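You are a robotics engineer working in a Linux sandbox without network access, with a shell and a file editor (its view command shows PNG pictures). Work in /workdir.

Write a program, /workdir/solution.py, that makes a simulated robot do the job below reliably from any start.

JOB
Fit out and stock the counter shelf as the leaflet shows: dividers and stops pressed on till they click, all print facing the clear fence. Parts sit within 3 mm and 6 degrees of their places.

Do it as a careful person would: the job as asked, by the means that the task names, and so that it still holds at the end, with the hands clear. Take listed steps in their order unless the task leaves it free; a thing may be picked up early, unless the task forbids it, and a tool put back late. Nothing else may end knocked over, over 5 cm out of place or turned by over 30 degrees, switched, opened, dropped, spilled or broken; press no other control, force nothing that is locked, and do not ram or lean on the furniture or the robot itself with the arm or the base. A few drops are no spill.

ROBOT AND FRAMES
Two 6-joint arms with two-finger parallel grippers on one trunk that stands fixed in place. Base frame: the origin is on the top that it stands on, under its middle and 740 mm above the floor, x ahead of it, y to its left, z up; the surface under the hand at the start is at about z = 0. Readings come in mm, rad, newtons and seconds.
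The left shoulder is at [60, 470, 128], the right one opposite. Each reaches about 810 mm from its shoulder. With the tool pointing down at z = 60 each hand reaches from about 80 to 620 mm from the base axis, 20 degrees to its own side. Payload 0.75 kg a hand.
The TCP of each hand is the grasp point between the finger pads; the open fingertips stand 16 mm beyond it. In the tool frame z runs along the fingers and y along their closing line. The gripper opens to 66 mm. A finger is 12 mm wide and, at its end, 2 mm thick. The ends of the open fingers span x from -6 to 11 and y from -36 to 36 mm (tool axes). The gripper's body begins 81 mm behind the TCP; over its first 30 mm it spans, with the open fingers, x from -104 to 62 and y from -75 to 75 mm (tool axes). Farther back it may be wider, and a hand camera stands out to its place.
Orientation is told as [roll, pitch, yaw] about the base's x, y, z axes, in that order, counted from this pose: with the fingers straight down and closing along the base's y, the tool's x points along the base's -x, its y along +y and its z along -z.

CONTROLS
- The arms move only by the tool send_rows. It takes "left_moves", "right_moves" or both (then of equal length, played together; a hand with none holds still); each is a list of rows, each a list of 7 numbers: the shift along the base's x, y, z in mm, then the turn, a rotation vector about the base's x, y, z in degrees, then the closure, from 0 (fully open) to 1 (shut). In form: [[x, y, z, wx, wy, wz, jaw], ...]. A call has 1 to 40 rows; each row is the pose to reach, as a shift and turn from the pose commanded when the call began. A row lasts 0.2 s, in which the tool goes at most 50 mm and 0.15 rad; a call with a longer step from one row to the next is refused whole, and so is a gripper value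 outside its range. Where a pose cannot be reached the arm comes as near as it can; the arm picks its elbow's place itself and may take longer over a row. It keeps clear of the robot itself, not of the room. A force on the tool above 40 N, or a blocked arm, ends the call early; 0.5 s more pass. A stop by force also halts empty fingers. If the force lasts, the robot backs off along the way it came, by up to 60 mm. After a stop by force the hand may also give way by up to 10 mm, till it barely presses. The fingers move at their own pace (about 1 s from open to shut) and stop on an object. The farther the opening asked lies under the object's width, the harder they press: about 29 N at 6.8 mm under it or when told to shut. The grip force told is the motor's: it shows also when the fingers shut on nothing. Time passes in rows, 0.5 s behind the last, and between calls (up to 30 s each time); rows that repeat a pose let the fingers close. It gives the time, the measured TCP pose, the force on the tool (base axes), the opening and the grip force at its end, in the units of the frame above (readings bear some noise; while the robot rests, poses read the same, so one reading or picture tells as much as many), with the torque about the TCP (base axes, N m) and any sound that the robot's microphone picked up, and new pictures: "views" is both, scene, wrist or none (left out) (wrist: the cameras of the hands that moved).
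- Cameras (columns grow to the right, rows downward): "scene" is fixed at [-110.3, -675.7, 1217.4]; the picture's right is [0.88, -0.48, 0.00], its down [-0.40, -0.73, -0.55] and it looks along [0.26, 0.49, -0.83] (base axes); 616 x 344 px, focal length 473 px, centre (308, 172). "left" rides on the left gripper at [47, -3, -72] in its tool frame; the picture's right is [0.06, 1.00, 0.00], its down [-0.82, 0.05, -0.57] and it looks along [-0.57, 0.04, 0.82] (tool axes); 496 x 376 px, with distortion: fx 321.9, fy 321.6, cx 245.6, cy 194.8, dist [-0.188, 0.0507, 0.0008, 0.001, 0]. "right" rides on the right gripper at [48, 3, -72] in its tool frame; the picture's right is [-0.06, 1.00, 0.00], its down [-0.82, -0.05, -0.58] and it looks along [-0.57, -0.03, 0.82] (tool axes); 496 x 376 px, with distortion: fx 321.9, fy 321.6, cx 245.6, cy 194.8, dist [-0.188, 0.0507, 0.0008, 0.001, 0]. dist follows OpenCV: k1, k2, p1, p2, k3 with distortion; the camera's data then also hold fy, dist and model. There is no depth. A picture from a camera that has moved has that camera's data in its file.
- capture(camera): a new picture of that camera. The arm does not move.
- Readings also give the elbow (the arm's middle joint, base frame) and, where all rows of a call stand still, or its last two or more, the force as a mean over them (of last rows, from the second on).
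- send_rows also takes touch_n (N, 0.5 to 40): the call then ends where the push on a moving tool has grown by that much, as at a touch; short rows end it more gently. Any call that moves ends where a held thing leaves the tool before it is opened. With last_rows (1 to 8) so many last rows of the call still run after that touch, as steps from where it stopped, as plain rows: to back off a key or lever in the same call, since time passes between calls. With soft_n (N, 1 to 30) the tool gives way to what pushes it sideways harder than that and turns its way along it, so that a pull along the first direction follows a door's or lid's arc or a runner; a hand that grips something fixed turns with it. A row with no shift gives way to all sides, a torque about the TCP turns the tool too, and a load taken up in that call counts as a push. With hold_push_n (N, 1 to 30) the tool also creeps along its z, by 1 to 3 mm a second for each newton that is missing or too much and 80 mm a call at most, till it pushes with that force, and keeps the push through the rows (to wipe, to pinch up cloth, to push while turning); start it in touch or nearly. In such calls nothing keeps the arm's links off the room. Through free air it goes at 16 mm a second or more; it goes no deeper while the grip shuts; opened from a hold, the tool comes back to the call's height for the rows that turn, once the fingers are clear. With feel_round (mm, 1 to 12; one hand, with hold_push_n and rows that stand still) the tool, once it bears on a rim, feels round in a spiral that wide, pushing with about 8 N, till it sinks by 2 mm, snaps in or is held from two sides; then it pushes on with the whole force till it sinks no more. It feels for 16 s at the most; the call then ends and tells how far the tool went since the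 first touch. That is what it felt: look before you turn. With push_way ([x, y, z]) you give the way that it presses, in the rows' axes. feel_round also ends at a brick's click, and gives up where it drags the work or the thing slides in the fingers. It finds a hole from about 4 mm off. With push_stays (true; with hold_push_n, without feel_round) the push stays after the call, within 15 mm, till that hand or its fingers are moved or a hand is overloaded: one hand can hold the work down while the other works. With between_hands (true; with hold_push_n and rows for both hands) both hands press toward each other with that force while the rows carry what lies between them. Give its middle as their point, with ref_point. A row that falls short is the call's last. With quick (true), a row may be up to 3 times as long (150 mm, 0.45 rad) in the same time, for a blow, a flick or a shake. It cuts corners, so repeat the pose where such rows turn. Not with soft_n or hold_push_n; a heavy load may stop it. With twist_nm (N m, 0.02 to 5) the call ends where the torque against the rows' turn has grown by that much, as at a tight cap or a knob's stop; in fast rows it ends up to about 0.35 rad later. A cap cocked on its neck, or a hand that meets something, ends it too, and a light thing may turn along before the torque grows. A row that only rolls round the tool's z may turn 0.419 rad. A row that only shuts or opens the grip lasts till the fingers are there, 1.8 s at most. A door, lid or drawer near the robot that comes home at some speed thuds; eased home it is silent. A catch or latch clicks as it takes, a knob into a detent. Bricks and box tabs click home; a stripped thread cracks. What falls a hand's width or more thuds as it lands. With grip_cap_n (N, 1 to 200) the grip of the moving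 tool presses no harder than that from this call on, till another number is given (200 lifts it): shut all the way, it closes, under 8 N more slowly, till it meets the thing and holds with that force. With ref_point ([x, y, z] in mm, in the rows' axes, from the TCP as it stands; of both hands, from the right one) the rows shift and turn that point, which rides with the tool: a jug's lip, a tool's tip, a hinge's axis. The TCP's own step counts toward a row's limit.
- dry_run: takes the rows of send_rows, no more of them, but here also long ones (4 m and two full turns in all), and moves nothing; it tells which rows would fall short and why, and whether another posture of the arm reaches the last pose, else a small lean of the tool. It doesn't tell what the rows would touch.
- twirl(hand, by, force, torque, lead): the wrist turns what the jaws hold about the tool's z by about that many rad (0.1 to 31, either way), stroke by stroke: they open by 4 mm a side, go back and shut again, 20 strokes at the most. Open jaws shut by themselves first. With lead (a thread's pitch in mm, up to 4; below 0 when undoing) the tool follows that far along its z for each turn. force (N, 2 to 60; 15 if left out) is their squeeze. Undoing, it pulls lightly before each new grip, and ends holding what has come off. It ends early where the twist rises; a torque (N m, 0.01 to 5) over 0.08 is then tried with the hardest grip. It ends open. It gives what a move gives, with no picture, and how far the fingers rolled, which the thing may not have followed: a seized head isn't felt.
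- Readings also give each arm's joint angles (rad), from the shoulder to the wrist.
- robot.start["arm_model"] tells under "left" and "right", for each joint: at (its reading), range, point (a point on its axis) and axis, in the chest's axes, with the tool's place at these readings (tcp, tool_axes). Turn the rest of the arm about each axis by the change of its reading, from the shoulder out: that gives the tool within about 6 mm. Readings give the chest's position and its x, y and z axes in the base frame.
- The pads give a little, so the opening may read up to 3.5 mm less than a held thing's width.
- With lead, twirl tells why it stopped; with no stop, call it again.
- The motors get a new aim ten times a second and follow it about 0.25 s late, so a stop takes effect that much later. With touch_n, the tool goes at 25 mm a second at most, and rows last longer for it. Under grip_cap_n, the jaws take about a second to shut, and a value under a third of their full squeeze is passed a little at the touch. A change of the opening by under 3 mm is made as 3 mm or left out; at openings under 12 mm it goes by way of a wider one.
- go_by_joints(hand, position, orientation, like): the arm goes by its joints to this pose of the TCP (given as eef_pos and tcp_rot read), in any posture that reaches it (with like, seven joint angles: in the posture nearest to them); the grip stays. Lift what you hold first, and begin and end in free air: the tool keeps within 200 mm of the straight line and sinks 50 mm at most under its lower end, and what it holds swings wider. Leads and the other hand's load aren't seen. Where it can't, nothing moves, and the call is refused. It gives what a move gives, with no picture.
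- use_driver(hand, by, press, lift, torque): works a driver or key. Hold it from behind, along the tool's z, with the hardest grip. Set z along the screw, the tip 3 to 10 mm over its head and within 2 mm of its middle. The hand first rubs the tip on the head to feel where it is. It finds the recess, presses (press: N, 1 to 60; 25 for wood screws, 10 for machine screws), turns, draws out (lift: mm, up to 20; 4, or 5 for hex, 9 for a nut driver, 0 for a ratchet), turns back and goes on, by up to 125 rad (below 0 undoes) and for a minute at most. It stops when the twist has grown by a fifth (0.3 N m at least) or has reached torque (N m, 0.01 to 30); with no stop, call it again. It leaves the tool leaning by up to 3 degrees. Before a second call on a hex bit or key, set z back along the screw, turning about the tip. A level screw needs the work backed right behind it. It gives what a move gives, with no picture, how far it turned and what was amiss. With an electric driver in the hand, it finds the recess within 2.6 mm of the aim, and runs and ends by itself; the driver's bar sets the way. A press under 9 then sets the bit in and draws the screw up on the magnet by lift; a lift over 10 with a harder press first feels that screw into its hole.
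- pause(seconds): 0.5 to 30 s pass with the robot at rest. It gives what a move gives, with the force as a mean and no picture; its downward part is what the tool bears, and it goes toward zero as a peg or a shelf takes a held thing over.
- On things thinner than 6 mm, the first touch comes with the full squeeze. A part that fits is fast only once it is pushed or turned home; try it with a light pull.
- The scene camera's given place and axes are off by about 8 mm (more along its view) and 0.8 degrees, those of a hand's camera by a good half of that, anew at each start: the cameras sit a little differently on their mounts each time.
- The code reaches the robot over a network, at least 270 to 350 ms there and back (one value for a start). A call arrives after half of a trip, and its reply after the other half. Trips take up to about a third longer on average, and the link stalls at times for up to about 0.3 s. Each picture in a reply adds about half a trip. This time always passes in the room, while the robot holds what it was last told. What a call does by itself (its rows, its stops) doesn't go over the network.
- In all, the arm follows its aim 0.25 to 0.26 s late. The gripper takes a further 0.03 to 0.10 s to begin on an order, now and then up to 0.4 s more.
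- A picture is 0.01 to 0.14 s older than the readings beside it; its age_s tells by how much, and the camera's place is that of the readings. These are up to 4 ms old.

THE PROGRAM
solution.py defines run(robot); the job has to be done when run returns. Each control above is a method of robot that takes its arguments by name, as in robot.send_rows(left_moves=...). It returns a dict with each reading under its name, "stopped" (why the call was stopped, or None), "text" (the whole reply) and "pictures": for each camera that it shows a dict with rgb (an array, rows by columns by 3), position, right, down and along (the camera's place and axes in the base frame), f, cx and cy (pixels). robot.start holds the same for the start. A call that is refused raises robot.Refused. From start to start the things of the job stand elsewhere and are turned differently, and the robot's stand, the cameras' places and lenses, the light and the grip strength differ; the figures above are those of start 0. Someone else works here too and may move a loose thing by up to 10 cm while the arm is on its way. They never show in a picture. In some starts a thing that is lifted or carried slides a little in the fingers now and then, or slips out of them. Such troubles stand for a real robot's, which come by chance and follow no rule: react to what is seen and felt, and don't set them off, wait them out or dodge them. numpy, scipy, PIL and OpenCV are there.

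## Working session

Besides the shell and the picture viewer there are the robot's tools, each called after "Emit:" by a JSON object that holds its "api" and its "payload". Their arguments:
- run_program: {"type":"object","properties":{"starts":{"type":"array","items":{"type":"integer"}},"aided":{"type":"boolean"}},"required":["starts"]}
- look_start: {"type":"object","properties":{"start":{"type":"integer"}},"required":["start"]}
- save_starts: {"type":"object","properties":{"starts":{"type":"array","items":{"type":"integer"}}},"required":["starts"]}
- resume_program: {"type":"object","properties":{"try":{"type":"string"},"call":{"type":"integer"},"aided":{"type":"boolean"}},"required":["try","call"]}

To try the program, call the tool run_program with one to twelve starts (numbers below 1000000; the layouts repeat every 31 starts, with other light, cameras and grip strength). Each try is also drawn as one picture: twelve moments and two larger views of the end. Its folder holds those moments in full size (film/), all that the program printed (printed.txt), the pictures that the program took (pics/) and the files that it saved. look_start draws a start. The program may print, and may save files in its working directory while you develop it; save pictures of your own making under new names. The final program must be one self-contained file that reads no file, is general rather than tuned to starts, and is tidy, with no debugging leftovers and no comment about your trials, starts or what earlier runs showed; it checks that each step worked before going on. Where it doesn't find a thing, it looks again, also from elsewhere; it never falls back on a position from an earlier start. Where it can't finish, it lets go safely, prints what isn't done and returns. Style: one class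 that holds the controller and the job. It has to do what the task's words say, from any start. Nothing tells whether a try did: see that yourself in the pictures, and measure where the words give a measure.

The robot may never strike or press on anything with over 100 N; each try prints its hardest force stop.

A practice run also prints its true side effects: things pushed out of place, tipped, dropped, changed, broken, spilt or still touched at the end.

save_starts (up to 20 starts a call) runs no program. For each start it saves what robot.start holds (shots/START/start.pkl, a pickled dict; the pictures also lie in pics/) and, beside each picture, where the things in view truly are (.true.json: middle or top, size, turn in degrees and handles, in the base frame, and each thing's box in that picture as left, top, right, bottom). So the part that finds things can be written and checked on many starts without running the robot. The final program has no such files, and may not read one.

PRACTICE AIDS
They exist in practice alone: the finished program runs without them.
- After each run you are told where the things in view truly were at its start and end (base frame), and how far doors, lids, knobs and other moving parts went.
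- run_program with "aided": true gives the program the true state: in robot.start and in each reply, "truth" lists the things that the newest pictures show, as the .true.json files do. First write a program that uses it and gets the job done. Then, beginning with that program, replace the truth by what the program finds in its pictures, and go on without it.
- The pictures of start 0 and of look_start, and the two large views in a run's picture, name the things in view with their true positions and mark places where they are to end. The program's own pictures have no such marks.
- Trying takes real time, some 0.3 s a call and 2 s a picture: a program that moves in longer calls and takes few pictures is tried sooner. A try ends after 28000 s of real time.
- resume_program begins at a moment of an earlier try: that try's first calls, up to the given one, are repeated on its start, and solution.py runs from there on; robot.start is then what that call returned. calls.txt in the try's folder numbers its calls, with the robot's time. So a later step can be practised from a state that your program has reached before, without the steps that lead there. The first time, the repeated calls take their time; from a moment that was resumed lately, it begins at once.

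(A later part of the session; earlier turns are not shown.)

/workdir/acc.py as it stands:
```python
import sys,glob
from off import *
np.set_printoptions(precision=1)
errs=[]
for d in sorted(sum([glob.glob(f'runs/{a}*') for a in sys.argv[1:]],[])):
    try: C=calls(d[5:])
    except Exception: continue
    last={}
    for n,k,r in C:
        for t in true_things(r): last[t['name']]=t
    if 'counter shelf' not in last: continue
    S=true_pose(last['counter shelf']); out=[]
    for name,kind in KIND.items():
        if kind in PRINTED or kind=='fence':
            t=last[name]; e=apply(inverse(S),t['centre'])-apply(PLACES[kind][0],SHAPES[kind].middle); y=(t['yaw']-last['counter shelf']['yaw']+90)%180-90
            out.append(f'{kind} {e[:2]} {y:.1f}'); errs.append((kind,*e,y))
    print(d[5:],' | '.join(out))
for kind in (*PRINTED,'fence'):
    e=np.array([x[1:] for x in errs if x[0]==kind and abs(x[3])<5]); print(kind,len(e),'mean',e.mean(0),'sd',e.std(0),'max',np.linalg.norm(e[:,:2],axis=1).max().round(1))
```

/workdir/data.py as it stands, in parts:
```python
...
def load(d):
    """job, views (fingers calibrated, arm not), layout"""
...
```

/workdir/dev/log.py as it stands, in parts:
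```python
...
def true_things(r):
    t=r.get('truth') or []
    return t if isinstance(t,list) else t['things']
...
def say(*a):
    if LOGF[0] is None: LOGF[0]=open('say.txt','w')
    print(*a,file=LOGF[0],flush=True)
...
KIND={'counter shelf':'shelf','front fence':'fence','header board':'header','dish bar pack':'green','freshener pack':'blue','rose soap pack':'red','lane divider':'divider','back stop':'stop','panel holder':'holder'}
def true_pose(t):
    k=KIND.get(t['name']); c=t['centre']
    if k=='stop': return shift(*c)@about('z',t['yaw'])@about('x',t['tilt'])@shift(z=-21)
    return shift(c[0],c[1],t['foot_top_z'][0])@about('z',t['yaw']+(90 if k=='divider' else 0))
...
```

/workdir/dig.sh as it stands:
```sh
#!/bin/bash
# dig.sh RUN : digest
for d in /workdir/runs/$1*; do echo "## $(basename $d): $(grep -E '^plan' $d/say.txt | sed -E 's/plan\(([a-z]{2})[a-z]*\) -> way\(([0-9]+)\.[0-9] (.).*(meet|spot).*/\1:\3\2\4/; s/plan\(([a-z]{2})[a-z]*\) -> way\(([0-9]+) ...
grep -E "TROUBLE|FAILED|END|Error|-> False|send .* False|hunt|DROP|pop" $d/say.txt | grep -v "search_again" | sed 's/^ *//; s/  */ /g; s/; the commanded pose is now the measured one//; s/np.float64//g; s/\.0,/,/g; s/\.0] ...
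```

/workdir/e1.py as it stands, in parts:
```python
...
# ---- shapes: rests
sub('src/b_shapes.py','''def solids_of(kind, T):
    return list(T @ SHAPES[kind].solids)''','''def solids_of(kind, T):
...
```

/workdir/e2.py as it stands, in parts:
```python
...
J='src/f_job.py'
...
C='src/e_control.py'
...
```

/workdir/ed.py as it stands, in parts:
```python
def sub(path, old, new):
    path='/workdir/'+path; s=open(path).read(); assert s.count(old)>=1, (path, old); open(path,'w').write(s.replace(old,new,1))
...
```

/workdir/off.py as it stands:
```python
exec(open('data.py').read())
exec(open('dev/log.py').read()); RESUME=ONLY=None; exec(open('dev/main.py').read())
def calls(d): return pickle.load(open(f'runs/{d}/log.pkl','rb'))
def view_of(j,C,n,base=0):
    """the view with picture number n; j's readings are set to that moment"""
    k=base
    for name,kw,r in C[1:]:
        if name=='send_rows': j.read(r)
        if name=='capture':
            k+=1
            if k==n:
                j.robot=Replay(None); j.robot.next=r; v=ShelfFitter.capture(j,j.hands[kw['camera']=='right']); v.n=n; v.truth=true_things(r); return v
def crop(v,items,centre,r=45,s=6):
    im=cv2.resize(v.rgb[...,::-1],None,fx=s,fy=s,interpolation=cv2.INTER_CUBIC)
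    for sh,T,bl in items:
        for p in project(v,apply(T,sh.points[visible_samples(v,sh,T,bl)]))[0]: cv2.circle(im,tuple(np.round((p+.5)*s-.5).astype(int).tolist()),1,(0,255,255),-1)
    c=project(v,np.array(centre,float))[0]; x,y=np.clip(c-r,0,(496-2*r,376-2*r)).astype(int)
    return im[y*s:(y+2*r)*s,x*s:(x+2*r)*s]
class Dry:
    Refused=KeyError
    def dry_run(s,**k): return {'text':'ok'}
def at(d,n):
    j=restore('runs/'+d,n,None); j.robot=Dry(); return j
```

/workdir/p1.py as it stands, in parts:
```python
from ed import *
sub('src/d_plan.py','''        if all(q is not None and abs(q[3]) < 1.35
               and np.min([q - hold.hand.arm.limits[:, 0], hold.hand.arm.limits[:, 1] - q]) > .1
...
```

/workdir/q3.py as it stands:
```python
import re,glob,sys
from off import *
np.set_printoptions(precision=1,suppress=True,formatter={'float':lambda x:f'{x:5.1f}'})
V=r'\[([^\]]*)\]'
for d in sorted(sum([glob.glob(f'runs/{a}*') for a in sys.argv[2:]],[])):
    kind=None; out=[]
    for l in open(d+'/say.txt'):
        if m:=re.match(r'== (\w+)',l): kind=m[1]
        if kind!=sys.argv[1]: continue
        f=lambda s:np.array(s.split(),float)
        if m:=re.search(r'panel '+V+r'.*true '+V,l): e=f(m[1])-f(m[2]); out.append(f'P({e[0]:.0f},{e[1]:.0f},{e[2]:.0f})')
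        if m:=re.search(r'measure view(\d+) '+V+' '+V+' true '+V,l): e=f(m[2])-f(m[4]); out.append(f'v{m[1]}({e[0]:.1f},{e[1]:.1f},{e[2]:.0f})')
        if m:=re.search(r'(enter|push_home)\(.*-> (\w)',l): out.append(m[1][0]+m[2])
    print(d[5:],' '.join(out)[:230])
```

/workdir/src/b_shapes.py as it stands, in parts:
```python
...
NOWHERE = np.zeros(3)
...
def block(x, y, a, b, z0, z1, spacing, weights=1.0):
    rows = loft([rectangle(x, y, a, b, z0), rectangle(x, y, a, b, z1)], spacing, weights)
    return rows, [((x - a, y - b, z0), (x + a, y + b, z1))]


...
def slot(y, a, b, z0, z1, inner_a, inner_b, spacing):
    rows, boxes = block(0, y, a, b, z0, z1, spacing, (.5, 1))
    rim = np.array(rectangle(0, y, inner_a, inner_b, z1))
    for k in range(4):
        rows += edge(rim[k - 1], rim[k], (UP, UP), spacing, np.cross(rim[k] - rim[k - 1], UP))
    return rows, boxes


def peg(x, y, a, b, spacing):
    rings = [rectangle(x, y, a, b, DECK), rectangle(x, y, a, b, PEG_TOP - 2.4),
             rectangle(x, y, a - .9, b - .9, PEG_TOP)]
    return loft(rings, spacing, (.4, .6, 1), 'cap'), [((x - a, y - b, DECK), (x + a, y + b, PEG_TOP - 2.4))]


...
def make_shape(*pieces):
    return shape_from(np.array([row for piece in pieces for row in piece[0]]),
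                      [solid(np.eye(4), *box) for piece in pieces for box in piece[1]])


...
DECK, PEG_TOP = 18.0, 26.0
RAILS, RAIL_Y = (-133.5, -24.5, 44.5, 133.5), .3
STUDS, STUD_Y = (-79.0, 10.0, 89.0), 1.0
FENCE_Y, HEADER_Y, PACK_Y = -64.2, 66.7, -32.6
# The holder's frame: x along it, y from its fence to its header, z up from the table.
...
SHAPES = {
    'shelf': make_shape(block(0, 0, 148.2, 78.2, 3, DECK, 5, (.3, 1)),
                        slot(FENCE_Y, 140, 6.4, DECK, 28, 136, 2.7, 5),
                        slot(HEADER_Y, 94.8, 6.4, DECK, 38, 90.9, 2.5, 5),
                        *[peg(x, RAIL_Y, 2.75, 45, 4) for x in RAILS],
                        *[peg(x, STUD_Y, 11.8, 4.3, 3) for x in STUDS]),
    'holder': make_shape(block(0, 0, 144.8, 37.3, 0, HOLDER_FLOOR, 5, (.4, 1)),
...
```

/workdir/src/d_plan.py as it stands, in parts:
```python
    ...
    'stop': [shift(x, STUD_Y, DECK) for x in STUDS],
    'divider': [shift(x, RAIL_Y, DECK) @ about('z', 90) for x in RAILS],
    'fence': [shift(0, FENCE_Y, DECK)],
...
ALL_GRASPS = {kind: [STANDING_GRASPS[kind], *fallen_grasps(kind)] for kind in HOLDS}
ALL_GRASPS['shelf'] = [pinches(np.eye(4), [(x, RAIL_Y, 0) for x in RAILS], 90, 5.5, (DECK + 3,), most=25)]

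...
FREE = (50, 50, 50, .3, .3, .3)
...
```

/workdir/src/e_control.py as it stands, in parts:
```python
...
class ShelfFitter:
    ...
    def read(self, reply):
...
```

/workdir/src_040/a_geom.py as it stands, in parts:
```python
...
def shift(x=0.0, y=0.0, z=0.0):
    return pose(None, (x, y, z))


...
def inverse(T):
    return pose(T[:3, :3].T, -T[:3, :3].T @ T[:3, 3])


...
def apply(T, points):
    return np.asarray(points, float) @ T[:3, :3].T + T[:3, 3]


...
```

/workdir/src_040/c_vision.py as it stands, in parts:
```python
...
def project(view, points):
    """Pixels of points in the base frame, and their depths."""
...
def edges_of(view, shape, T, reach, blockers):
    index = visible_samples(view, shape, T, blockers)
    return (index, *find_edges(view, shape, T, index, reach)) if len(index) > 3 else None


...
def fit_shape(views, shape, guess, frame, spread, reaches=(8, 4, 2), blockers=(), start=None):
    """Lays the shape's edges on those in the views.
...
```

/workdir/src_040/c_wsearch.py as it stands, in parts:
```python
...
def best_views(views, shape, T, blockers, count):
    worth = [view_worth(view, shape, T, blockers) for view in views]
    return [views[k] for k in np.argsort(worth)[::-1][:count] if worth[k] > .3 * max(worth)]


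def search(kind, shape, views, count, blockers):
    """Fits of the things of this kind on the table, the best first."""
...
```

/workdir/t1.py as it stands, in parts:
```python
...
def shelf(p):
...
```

```bash
cd /workdir; ./dig.sh 046 14 170; python3 q3.py header 046; python3 q3.py fence 046; python3 acc.py 046
```

```text
## 046_start51: st:r8S st:l8H st:l8H st:l8H di:l8S di:r0 di:l0 di:l5 di:l18 fe:r11 gr:r0 bl:r0 re:r0 he:r0 
push_home(left [45 0 18] view91) -> False
enter(right [ 0 -64 18] 0) -> False
END {} 723 153 1347.7
## 046_start82: st:r8S st:l8H st:l8H st:l8H di:l8S di:r0 di:l0 di:l5 di:l18 fe:r10 gr:r0 bl:r0 re:r0 he:r0 
push_home(left [45 0 18] view91) -> False
send left False stopped in row 7 (left hand): the force on the tool passed its limit at 40 N (the readings are from after the stop) snap [ 0.4 -0.4 0.3] #405
push_home(right [ 0 -64 18] view104) -> False
END {} 744 155 1352.4
## 046_start90: st:l2S st:l8H st:l8H st:l8H di:l6 di:l8 di:l0 di:l0 fe:r16 gr:r0 re:r0 bl:l5 he:r2 
push_home(left [44 0 18] view89) -> False
enter(right [ 0 67 18] 0) -> False
END {} 797 153 1359.2
## 046_start93: st:l8H st:l8H st:l9H di:l20H di:l20H di:l0 di:l0 fe:r10 bl:r0 gr:r0 re:r0 he:r0 
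enter(right [ 0 67 18] 0) -> False
sits_right(green [-79 -33 18] ) -> False [-4.1 -1.3 1.7] true [-78. -32. 52.] yaw 0 tilt 0
END {} 764 154 1369.3
## 046_start94: st:l8H st:r0 st:l9H st:l13H st:l10H di:l0 di:l0 di:l20H di:l0 di:l0 fe:r10 fe:r3 fe:r3 bl:r0 re:r9S re:l0 gr:r6 he:r0 
send right False stopped in row 18 (right hand): the held thing left the tool None [0.7 0.4 1.2] #272
TROUBLE the right hand has not got through
hunt hunt55.pkl stop [296.1 -58.7 0. ] 11s [([283, -91, 43], 13, (0.7), 487), ([283, -91, 43], 13, (0.7), 487), ([283, -91, 43], 13, (0.7), 487)] TRUE [([284, -93, 42], 1
send left False stopped in row 5 (left hand): the force on the tool passed its limit at 41 N (the readings are from after the stop) None [0.3 0.3 5.1] #369
TROUBLE the way to the stop is blocked
send left False stopped in row 5 (left hand): the held thing left the tool None [-0.5 2. -0.2] #558
TROUBLE the left hand has not got through
hunt hunt84.pkl divider [316.7 159.3 0. ] 21s [([343, 182, 29], 0, (0.66), 713), ([343, 182, 29], 0, (0.66), 713), ([343, 182, 29], 0, (0.66), 713)] TRUE [([348, 179, 28]
send right False stopped in row 6 (right hand): the held thing left the tool thud [ 2.5 1.5 -0.3] #713
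TROUBLE the right hand has not got through
hunt hunt114.pkl fence [398. -53. 0.] 26s [([424, -83, 19], 0, (0.7), 741), ([424, -83, 19], 0, (0.7), 741), ([424, -83, 19], 0, (0.69), 741)] TRUE [([426, -87, 17], 0)]
send right False stopped in row 6 (right hand): the held thing left the tool None [ 1. 0.2 -1.3] #738
TROUBLE the fence was not lifted
hunt hunt121.pkl fence [424.2 -81.8 0. ] 28s [([425, -83, 22], 0, (0.59), 719), ([425, -83, 22], 0, (0.59), 719), ([425, -83, 22], 0, (0.6), 719)] TRUE [([426, -89, 17], 
## 046_start95: st:l9H st:r24S st:l8H st:r24S st:l8H di:r11 di:r0 di:r0 di:l8S di:r0 fe:r10 gr:r0 bl:r0 re:r0 he:r0 
enter(right [-79 1 18] 0) -> False
enter(right [-133 0 18] 0) -> False
enter(right [ 0 67 18] 0) -> False
enter(right [ 0 67 18] 1) -> False
END {} 894 159 1490.3
## 046_start96: st:r8H st:l8H st:l8H di:l0 di:l8S di:r0 di:l0 di:l0 fe:r10 gr:r0 bl:r0 re:r0 he:r19 
enter(right [ 0 67 18] 0) -> False
END {} 707 152 1366.5
## 046_start97: st:l8H st:l8H st:l12H di:l20H di:l0 di:l0 di:l0 fe:r10 gr:r0 re:r0 bl:r0 he:r0 
END {} 662 148 1262.9
046_start51 P(-1,-0,0) v144(1.3,0.7,1) eT v146(0.0,0.7,0) pT
046_start82 P(-0,1,1) v146(1.6,0.3,2) eT v148(0.8,1.5,0) pT
046_start90 P(-2,1,1) v142(-0.5,0.0,-1) eF v144(0.7,0.7,1) eT v146(0.1,1.6,1) pT
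046_start93 P(0,-0,1) v142(-0.9,0.0,0) eF v144(-1.0,0.3,1) eT v146(-2.4,0.8,1) pT
046_start94 P(0,-1,2) v172(-0.4,1.5,0) eF v174(-2.5,2.2,-2) eF v176(-1.5,2.2,-1) eF v178(-0.3,-0.5,-1) eT v180(-1.0,1.4,0) pT
046_start95 P(-1,2,0) v146(-1.8,2.1,-2) eF v148(-2.0,2.3,-1) eF v150(-2.1,1.8,-0) eT v152(-0.8,-0.4,-0) pT
046_start96 P(-2,2,-1) v141(-1.3,2.3,-1) eF v143(-1.2,1.2,-0) eT v145(-1.2,1.9,-1) pT
046_start97 P(3,1,-1) v139(-3.1,1.1,0) eT v141(-1.3,0.8,-0) pT
046_start51 P(0,-0,0) v104(1.0,-0.9,1) eF v106(0.1,-0.7,-0) eT v108(0.9,-0.3,-0) pT
046_start82 P(1,0,1) v104(3.2,0.0,0) eT v106(1.5,-0.7,-0) pF v108(2.4,0.1,-0) eT v110(1.9,-0.8,-1) pT
046_start90 P(2,1,1) v102(0.7,1.4,0) eT v104(1.1,0.4,-1) pT
046_start93 P(-1,-0,-0) v103(-0.2,-1.0,0) eT v105(0.9,-0.2,0) pT
046_start94 P(1,-0,1) v129(0.6,-0.5,0) eT v131(0.5,-0.1,0) pT
046_start95 P(1,-0,0) v107(0.2,0.1,0) eT v109(0.7,-0.4,0) pT
046_start96 P(1,1,1) v102(0.8,0.9,-0) eT v104(0.4,0.2,0) pT
046_start97 P(-2,-0,-0) v100(-0.6,-0.9,1) eT v102(0.6,-0.7,0) pT
046_start51 fence [0.3 0.6] 0.0 | header [-0.  -0.4] 0.0 | green [-0.9  0.8] 0.0 | blue [0.3 1.1] 0.0 | red [-0.8  1.7] -1.0
046_start82 fence [-0.5  0.2] 0.0 | header [-0.9 -1.4] 0.0 | green [-0.8  1.4] 0.0 | blue [-0.8 -0.1] 0.0 | red [-1.5 -0.2] 0.0
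046_start90 fence [-0.6 -0.3] -1.0 | header [ 0.4 -1.6] 0.0 | green [0.9 0.7] 0.0 | blue [ 0.2 -1. ] 0.0 | red [ 0.1 -1.6] -1.0
046_start93 fence [0.  0.2] 0.0 | header [ 0.  -1.1] 0.0 | green [1.  0.6] 0.0 | blue [0.  0.6] 0.0 | red [-0.   0.6] 0.0
046_start94 fence [-0.7  1.1] 0.0 | header [-0.5 -1. ] 0.0 | green [ 0.6 -0.5] 0.0 | blue [-1.3  0. ] 0.0 | red [-1.2  0.2] 0.0
046_start95 fence [ 0.2 -0.2] 0.0 | header [ 1.  -1.1] 0.0 | green [-0.3 -0. ] -1.0 | blue [0.1 0.5] 0.0 | red [-1.5 -0.1] 0.0
046_start96 fence [-0.7 -0.1] 0.0 | header [0.9 1.3] 0.0 | green [ 0.9 -0.2] 0.0 | blue [-0.7 -0.2] 0.0 | red [-1.1 -2. ] -1.0
046_start97 fence [-0.   0.2] 0.0 | header [ 0.  -1.1] 0.0 | green [ 1.  -0.4] 1.0 | blue [-0.  -0.4] 0.0 | red [ 0.  -0.4] -1.0
green 8 mean [ 0.3  0.3 -0.   0. ] sd [0.8 0.6 0.  0.5] max 1.6
blue 8 mean [-0.3  0.1 -0.   0. ] sd [0.5 0.6 0.  0. ] max 1.3
red 8 mean [-0.7 -0.2  0.5 -0.5] sd [0.6 1.1 0.  0.5] max 2.3
header 8 mean [ 0.1 -0.8  0.5  0. ] sd [0.6 0.9 0.  0. ] max 1.7
fence 8 mean [-0.3  0.2 -0.  -0.1] sd [0.4 0.4 0.  0.3] max 1.3
```

```bash
cd /workdir && cat > r2.py <<'E'
import re,glob,collections
carry=collections.Counter(); slips=collections.Counter(); n=0; rs=[]
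for d in sorted(glob.glob('runs/0*_start*')):
    try: L=open(d+'/say.txt').read().split('\n')
    except: continue
    if any('DROP' in l for l in L): continue
    kind=None; mine=[]; c=0; act=None
    for l in L:
        if m:=re.search(r'pick_up\(\w+ (\w+).* #(\d+)',l): kind=m[1]; carry[kind]+=1; c+=1; p=int(m[2])
        if m:=re.match(r'(pick_up|hand_over|set_down|insert)',l): act=m[1]
        if 'left the tool' in l and kind and (m:=re.search(r'#(\d+)',l)): slips[kind]+=1; mine.append(f'{kind}:{act}+{int(m[1])-p}')
    if mine: print(d[5:],c,mine)
    n+=c>10
print(n,carry,slips)
E
python3 r2.py; python3 acc.py 04 | tail -5
```

```text
027_start2 9 ['divider:insert+42']
031_start2 16 ['green:insert+33']
035_start11 14 ['red:pick_up+8']
035_start12 17 ['stop:pick_up+12']
035_start6 16 ['divider:pick_up+11', 'red:insert+11']
035_start8 8 ['fence:insert+13']
041_start14 15 ['red:pick_up+10']
041_start15 18 ['blue:pick_up+12']
044_start22 17 ['green:pick_up+9']
044_start28 13 ['divider:insert+12']
046_start94 18 ['stop:insert+26', 'divider:insert+12', 'fence:insert+13', 'fence:pick_up+11']
41 Counter({'divider': 233, 'stop': 173, 'blue': 55, 'red': 55, 'green': 48, 'fence': 46, 'header': 40}) Counter({'divider': 4, 'red': 3, 'fence': 3, 'green': 2, 'stop': 2, 'blue': 1})
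green 29 mean [ 0.6 -0.1 -0.   0.1] sd [0.7 0.9 0.  0.5] max 2.1
blue 29 mean [-0.3 -0.3 -0.   0. ] sd [0.6 0.8 0.  0.3] max 2.1
red 29 mean [-0.5 -0.3  0.5 -0.1] sd [0.9 1.  0.  0.5] max 3.2
header 28 mean [ 0.2 -0.9  0.5 -0. ] sd [0.6 0.8 0.  0.2] max 1.9
fence 30 mean [-0.2  0.2 -0.  -0.1] sd [0.6 0.3 0.  0.2] max 1.4
```

```bash
cd /workdir && cat acc.py; python3 acc.py 04 | grep -E "red \[[^]]*(3\.|2\.[5-9])|green \[[^]]*(3\.|2\.[5-9])"; cat > r3.py <<'E'
exec(open('off.py').read())
np.set_printoptions(precision=2)
import collections
D=collections.defaultdict(list)
for d in sorted(glob.glob('runs/04[1-9]_*')):
    try: C=pickle.load(open(d+'/log.pkl','rb'))
    except: continue
    seen={}
    for n,k,r in C[::-1]:
        T=true_things(r); S=[t for t in T if t['name']=='counter shelf']
        if not S: continue
        for t in T:
            kind=KIND.get(t['name'])
            if kind in ('stop','divider') and abs(t['centre'][2]-(39 if kind=='stop' else 46))<1.1:
                p=apply(inverse(true_pose(S[0])),t['centre']); key=(kind,int(np.round(p[0]/35)))
                if abs(p[1])<4: seen.setdefault(key,p)
    for k,p in seen.items(): D[k].append(p)
for k in sorted(D): print(k,len(D[k]),np.mean(D[k],0),np.std(D[k],0))
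E
python3 r3.py
```

```text
import sys,glob
from off import *
np.set_printoptions(precision=1)
errs=[]
for d in sorted(sum([glob.glob(f'runs/{a}*') for a in sys.argv[1:]],[])):
    try: C=calls(d[5:])
    except Exception: continue
    last={}
    for n,k,r in C:
        for t in true_things(r): last[t['name']]=t
    if 'counter shelf' not in last: continue
    S=true_pose(last['counter shelf']); out=[]
    for name,kind in KIND.items():
        if kind in PRINTED or kind=='fence':
            t=last[name]; e=apply(inverse(S),t['centre'])-apply(PLACES[kind][0],SHAPES[kind].middle); y=(t['yaw']-last['counter shelf']['yaw']+90)%180-90
            out.append(f'{kind} {e[:2]} {y:.1f}'); errs.append((kind,*e,y))
    print(d[5:],' | '.join(out))
for kind in (*PRINTED,'fence'):
    e=np.array([x[1:] for x in errs if x[0]==kind and abs(x[3])<5]); print(kind,len(e),'mean',e.mean(0),'sd',e.std(0),'max',np.linalg.norm(e[:,:2],axis=1).max().round(1))
041_start20 fence [264.5 -83.2] -82.0 | header [ 311.3 -208. ] -82.0 | green [  53.2 -177.9] -32.0 | blue [  47.  -266.5] 41.0 | red [  33.9 -117.1] -19.0
044_start21 fence [-1.   0.5] 0.0 | header [ 0.8 -1.2] 0.0 | green [ 1.8 -0.9] 0.0 | blue [-1.6 -1.4] 0.0 | red [-2.6 -1.9] -1.0
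045_start51 fence [223.2 -93.6] -83.0 | header [ 270.1 -219.2] -83.0 | green [  10.8 -183.3] -33.0 | blue [   3.1 -273.3] 40.0 | red [ -23.3 -185.2] -27.0
('divider', -4) 31 [-132.94    0.28   46.  ] [0.31 0.67 0.  ]
('divider', -1) 34 [-24.21   0.14  46.  ] [0.36 0.33 0.  ]
('divider', 1) 34 [44.28 -0.03 46.  ] [0.36 0.28 0.  ]
('divider', 4) 34 [132.95  -0.17  46.  ] [0.27 0.61 0.  ]
('stop', -2) 34 [-78.62   0.94  39.  ] [0.36 0.5  0.  ]
('stop', 0) 34 [ 9.98  0.65 39.  ] [0.19 0.36 0.  ]
('stop', 3) 34 [88.71  0.66 39.  ] [0.36 0.52 0.  ]
```

```bash
cd /workdir && cat > r4.py <<'E'
exec(open('off.py').read())
C=calls('046_start93'); seen={}
for n,k,r in C:
    for t in true_things(r): seen.setdefault(t['name'],t)
for k,t in seen.items():
    if k in KIND: print({a:b for a,b in t.items() if a not in('box','boxes')})
E
python3 r4.py | cut -c1-420; cat shelf_fit.py | head -60; cat q6.py
```

```text
{'name': 'counter shelf', 'centre': [260.0, -50.0, 19.0], 'size': [296.0, 156.0, 38.0], 'yaw': -90.0, 'tilt': 0, 'foot_top_z': [0.0, 38.0]}
{'name': 'front fence', 'centre': [407.0, -239.0, 25.0], 'size': [270.0, 4.0, 34.0], 'yaw': -90.0, 'tilt': 0, 'foot_top_z': [8.0, 42.0]}
{'name': 'header board', 'centre': [455.0, -239.0, 76.0], 'size': [180.0, 4.0, 135.0], 'yaw': -90.0, 'tilt': 0, 'foot_top_z': [8.0, 143.0]}
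{'name': 'dish bar pack', 'centre': [191.0, -293.0, 34.0], 'size': [90.0, 45.0, 68.0], 'yaw': -169.0, 'tilt': 0, 'foot_top_z': [0.0, 68.0]}
{'name': 'freshener pack', 'centre': [212.0, -371.0, 45.0], 'size': [50.0, 45.0, 90.0], 'yaw': 14.0, 'tilt': 0, 'foot_top_z': [0.0, 90.0]}
{'name': 'rose soap pack', 'centre': [554.0, -263.0, 38.0], 'size': [70.0, 45.0, 75.0], 'yaw': 72.0, 'tilt': 0, 'foot_top_z': [0.0, 75.0]}
{'name': 'lane divider', 'centre': [239.0, 160.0, 28.0], 'size': [14.0, 108.0, 55.0], 'yaw': -88.0, 'tilt': 0, 'foot_top_z': [0.0, 55.0]}
{'name': 'back stop', 'centre': [117.0, 92.0, 6.0], 'size': [32.0, 17.0, 42.0], 'yaw': -137.0, 'tilt': 101, 'foot_top_z': [-6.0, 18.0]}
{'name': 'panel holder', 'centre': [431.0, -239.0, 13.0], 'size': [290.0, 75.0, 25.0], 'yaw': -90.0, 'tilt': 0, 'foot_top_z': [0.0, 25.0]}
from vis import *
from mont import mont
PAR=dict(deck=14,r0=-133.5,r1=-24.5,r2=44.5,r3=133.5,rw=3,ry0=-44,ry1=46,rh=20,s0=-79,s1=10,s2=89,sy=1,sl=12,sw=4.5,sh=20,fy=-64,fo=6.5,fi=3,fxo=143,fxi=139,fh=24,hy=68,ho=6.5,hi=3,hxo=95,hxi=92)
def shelf(p):
    s=Shape(4); d=p['deck']
    s.box([-148,-78,0],[148,78,d])
    for k in range(4): s.box([p[f'r{k}']-p['rw'],p['ry0'],d],[p[f'r{k}']+p['rw'],p['ry1'],p['rh']])
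    for k in range(3): s.box([p[f's{k}']-p['sl'],p['sy']-p['sw'],d],[p[f's{k}']+p['sl'],p['sy']+p['sw'],p['sh']])
    for c,h in (('f',p['fh']),('h',38)):
        y=p[c+'y']; s.box([-p[c+'xo'],y-p[c+'o'],d],[p[c+'xo'],y+p[c+'o'],h])
        x,w=p[c+'xi'],p[c+'i']; C=[(-x,y-w,h),(x,y-w,h),(x,y+w,h),(-x,y+w,h)]
        for k in range(4): s.edge(C[k],C[(k+1)%4],[0,0,1],[0,0,1])
    return s.done()
def multi(v,sh,T0,n=40,seed=0):
    rg=np.random.default_rng(seed); best=None
    for k in range(n):
        T=TT(rv(rg.normal(0,.03,3)),rg.normal(0,4,3))@T0
        r=fit(v,sh,T,rads=(14,8,4,2))
        if best is None or r[1]>best[1]: best=r
    return best
if __name__=='__main__':
    sh=shelf(PAR); out=[]
    for run in (13,1,0):
        L=pickle.load(open(f'runs/005_start{run}/log.pkl','rb'))
        S=truth(L[0][2])['counter shelf'][0]; Ts=TT(Rz(S['yaw']),[*S['centre'][:2],0])
        for tag,h,r in L:
            if tag!='shelf': continue
            v=View(r['pictures'][h]); T0=inv(v.T)@Ts
            T,q,n,H=multi(v,sh,T0,12); E=Ts@inv(T)
            out.append((run,h,r,T,q,Ts))
            print(run,h,round(q,2),n,E[:3,3]-v.T[:3,3],np.degrees(logR(v.T[:3,:3].T@E[:3,:3])))
    pickle.dump(out,open('shelfposes.pkl','wb'))
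    mont([draw(View(r['pictures'][h]),[(sh,T)]) for run,h,r,T,q,Ts in out[2:18:4]],'v/a.png',2,.9)
import sys,copy
from off import *
np.set_printoptions(precision=1,suppress=True,formatter={'float':lambda x:f'{x:5.1f}'})
if len(sys.argv)>2: exec(open(sys.argv[2]).read())
M=pickle.load(open('meas.pkl','rb')); E=[]
def true_rel(v,kind,near):
    S=[t for t in v.truth if t['name']=='counter shelf']; P=[t for t in v.truth if KIND.get(t['name'])==kind]
    if not S or not P: return None
    return min((apply(inverse(true_pose(S[0])),t['centre']) for t in P),key=lambda c:norm(c-near))
for d,kind,j,O,W in M:
    if kind!=sys.argv[1]: continue
    h=O.hand; j.capture=lambda hand:O; th=h.held; mid=SHAPES[kind].middle
    W.others=j.solids_of_arm(h)
    def est(): return apply(inverse(j.shelf.pose)@j.pose_of(th),mid)
    e0=est(); t=true_rel(O,kind,e0)
    if t is None: continue
    j.measure(h,W); e1=est(); rel=inverse(j.shelf.pose)@j.pose_of(th)
    eye=apply(inverse(j.shelf.pose),W.pose[:3,3]); oe=apply(inverse(j.shelf.pose),O.pose[:3,3])
    E.append(e1-t)
    if len(sys.argv)<3: print(d,W.n,'before',e0-t,'after',e1-t,'rot',np.degrees(turn_vector(rel)),'z',int(e1[2]),'eye',eye.round().astype(int),oe.round().astype(int))
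E=np.array(E); print('median',np.median(E,0),'mad',1.48*np.median(np.abs(E-np.median(E,0)),0),'rms',np.sqrt((E**2).mean(0)),'big',(np.abs(E[:,:2]).max(1)>2.5).sum(),len(E))
```

```bash
cd /workdir && cat > r5.py <<'E'
exec(open('off.py').read())
np.set_printoptions(precision=2)
V=[]
for d in ['046_start93','046_start94','046_start95','046_start96','046_start97','045_start60','045_start70','045_start74']:
    n=min(int(os.path.basename(f)[5:-4]) for f in glob.glob(f'runs/{d}/state*.pkl'))
    j=at(d,n)
    for v in best_views(j.views,SHAPES['shelf'],j.shelf.pose,[],8):
        f=fit_shape([v],SHAPES['shelf'],j.shelf.pose,j.shelf.pose,FREE,(4,3,2))
        if f.score>.6: V.append((v,f.pose))
print(len(V))
P0=dict(a=148.2,b=78.2,z0=3,fy=FENCE_Y,fa=140,fb=6.4,fia=136,fib=2.7,fz=28,hy=HEADER_Y,ha=94.8,hb=6.4,hia=90.9,hib=2.5,hz=38,r0=-133.5,r1=-24.5,r2=44.5,r3=133.5,ry=.3,ra=2.75,rb=45,s0=-79,s1=10,s2=89,sy=1,sa=11.8,sb=4.3)
def shp(p):
    p=Record(**p)
    return make_shape(block(0,0,p.a,p.b,p.z0,DECK,5,(.3,1)),slot(p.fy,p.fa,p.fb,DECK,p.fz,p.fia,p.fib,5),slot(p.hy,p.ha,p.hb,DECK,p.hz,p.hia,p.hib,5),
      *[peg(x,p.ry,p.ra,p.rb,4) for x in (p.r0,p.r1,p.r2,p.r3)],*[peg(x,p.sy,p.sa,p.sb,3) for x in (p.s0,p.s1,p.s2)])
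K=list(P0); S0=shp(P0)
D=[]
for k in K:
    s=shp({**P0,k:P0[k]+.002}); D.append((s.points-S0.points)/.002)
D=np.array(D)
x=np.zeros(len(K)); poses=[T for v,T in V]
for it in range(5):
    S=Record(**vars(S0)); S.points=S0.points+np.tensordot(x,D,1)
    H=np.zeros((len(K),)*2); g=np.zeros(len(K)); keep=[]
    for i,(v,_) in enumerate(V):
        T=poses[i]=fit_shape([v],S,poses[i],poses[i],FREE,(2,)).pose
        idx,across,places,st=edges_of(v,S,T,2,[])
        pts=apply(T,S.points[idx]); here=(project(v,pts+np.vstack([NOWHERE,.05*T[:3,:3].T])[:,None])[0]*across).sum(2)
        sl=(here[1:]-here[0]).T/.05; J=np.c_[sl,np.cross(S.points[idx],sl)]; Jp=np.einsum('knj,nj->nk',D[:,idx],sl)
        gaps=places-here[0][:,None]; lk=st*np.exp(-.5*(gaps/.7)**2); m=lk.sum(1); w=S.weights[idx]*m/(m+.15); r=(lk*gaps).sum(1)/(m+1e-9)
        A=(J.T*w)@J; B=(J.T*w)@Jp; H+=(Jp.T*w)@Jp-B.T@np.linalg.solve(A,B); g+=(Jp.T*w)@r-B.T@np.linalg.solve(A,(J.T*w)@r)
    pr=np.array([1e4 if k in('r0','r3','ry','fz','hz') else 1 for k in K]); tgt=np.array([{'r0':.5,'r3':-.5,'ry':-.3}.get(k,0) for k in K])
    if len(sys.argv)>1: pr=np.array([1e5 if k in('a','b') else 1 for k in K]); tgt*=0
    x+=np.linalg.solve(H+np.diag(pr),g-pr*(x-tgt))
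print({k:round(P0[k]+d,2).item() for k,d in zip(K,x)})
E
python3 r5.py; python3 r5.py 1
```

```text
64
64Traceback (most recent call last):
  File "/workdir/r5.py", line 19, in <module>
    s=shp({**P0,k:P0[k]+.002}); D.append((s.points-S0.points)/.002)
                                          ~~~~~~~~^~~~~~~~~~
ValueError: operands could not be broadcast together with shapes (1802,3) (1786,3) 
Traceback (most recent call last):
  File "/workdir/r5.py", line 19, in <module>
    s=shp({**P0,k:P0[k]+.002}); D.append((s.points-S0.points)/.002)
                                          ~~~~~~~~^~~~~~~~~~
ValueError: operands could not be broadcast together with shapes (1802,3) (1786,3) 
```

```bash
cd /workdir && sed -i 's/rb=45,/rb=44.95,/' r5.py && python3 r5.py; python3 r5.py 1
```

```text
64
{'a': 148.1, 'b': 78.3, 'z0': 2.95, 'fy': -64.15, 'fa': 139.72, 'fb': 6.38, 'fia': 136.04, 'fib': 2.98, 'fz': 28.01, 'hy': 66.41, 'ha': 94.38, 'hb': 6.44, 'hia': 90.88, 'hib': 2.82, 'hz': 38.0, 'r0': -133.0, 'r1': -24.29, 'r2': 44.33, 'r3': 133.01, 'ry': 0.0, 'ra': 2.84, 'rb': 44.95, 's0': -78.61, 's1': 10.0, 's2': 88.69, 'sy': 0.77, 'sa': 11.81, 'sb': 4.12}
64
{'a': 148.2, 'b': 78.2, 'z0': 3.03, 'fy': -64.03, 'fa': 139.68, 'fb': 6.37, 'fia': 135.97, 'fib': 2.98, 'fz': 28.27, 'hy': 66.37, 'ha': 94.39, 'hb': 6.42, 'hia': 90.85, 'hib': 2.81, 'hz': 38.17, 'r0': -132.96, 'r1': -24.22, 'r2': 44.41, 'r3': 133.17, 'ry': 0.12, 'ra': 2.84, 'rb': 44.94, 's0': -78.56, 's1': 10.08, 's2': 88.8, 'sy': 0.83, 'sa': 11.82, 'sb': 4.15}
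```

```bash
cd /workdir && cat > e.py <<'E'
exec(open('ed.py').read())
sub('src/b_shapes.py',"RAILS, RAIL_Y = (-133.5, -24.5, 44.5, 133.5), .3\nSTUDS, STUD_Y = (-79.0, 10.0, 89.0), 1.0\nFENCE_Y, HEADER_Y, PACK_Y = -64.2, 66.7, -32.6","RAILS = (-133.0, -24.3, 44.3, 133.0)\nSTUDS, STUD_Y = (-78.6, 10.0, 88.7), .8\nFENCE_Y, HEADER_Y, PACK_Y = -64.1, 66.4, -32.5")
sub('src/b_shapes.py',"slot(FENCE_Y, 140, 6.4, DECK, 28, 136, 2.7, 5)","slot(FENCE_Y, 139.7, 6.4, DECK, 28, 136, 2.95, 5)")
sub('src/b_shapes.py',"slot(HEADER_Y, 94.8, 6.4, DECK, 38, 90.9, 2.5, 5)","slot(HEADER_Y, 94.4, 6.4, DECK, 38, 90.9, 2.8, 5)")
sub('src/b_shapes.py',"peg(x, RAIL_Y, 2.75, 45, 4)","peg(x, 0, 2.85, 45, 4)")
sub('src/b_shapes.py',"peg(x, STUD_Y, 11.8, 4.3, 3)","peg(x, STUD_Y, 11.8, 4.15, 3)")
sub('src/d_plan.py',"shift(x, RAIL_Y, DECK)","shift(x, 0, DECK)")
sub('src/d_plan.py',"(x, RAIL_Y, 0)","(x, 0, 0)")
E
python3 e.py; grep -n RAIL_Y src/*.py dev/*.py; ./mk.sh None None
```

```text
2447 lines
```

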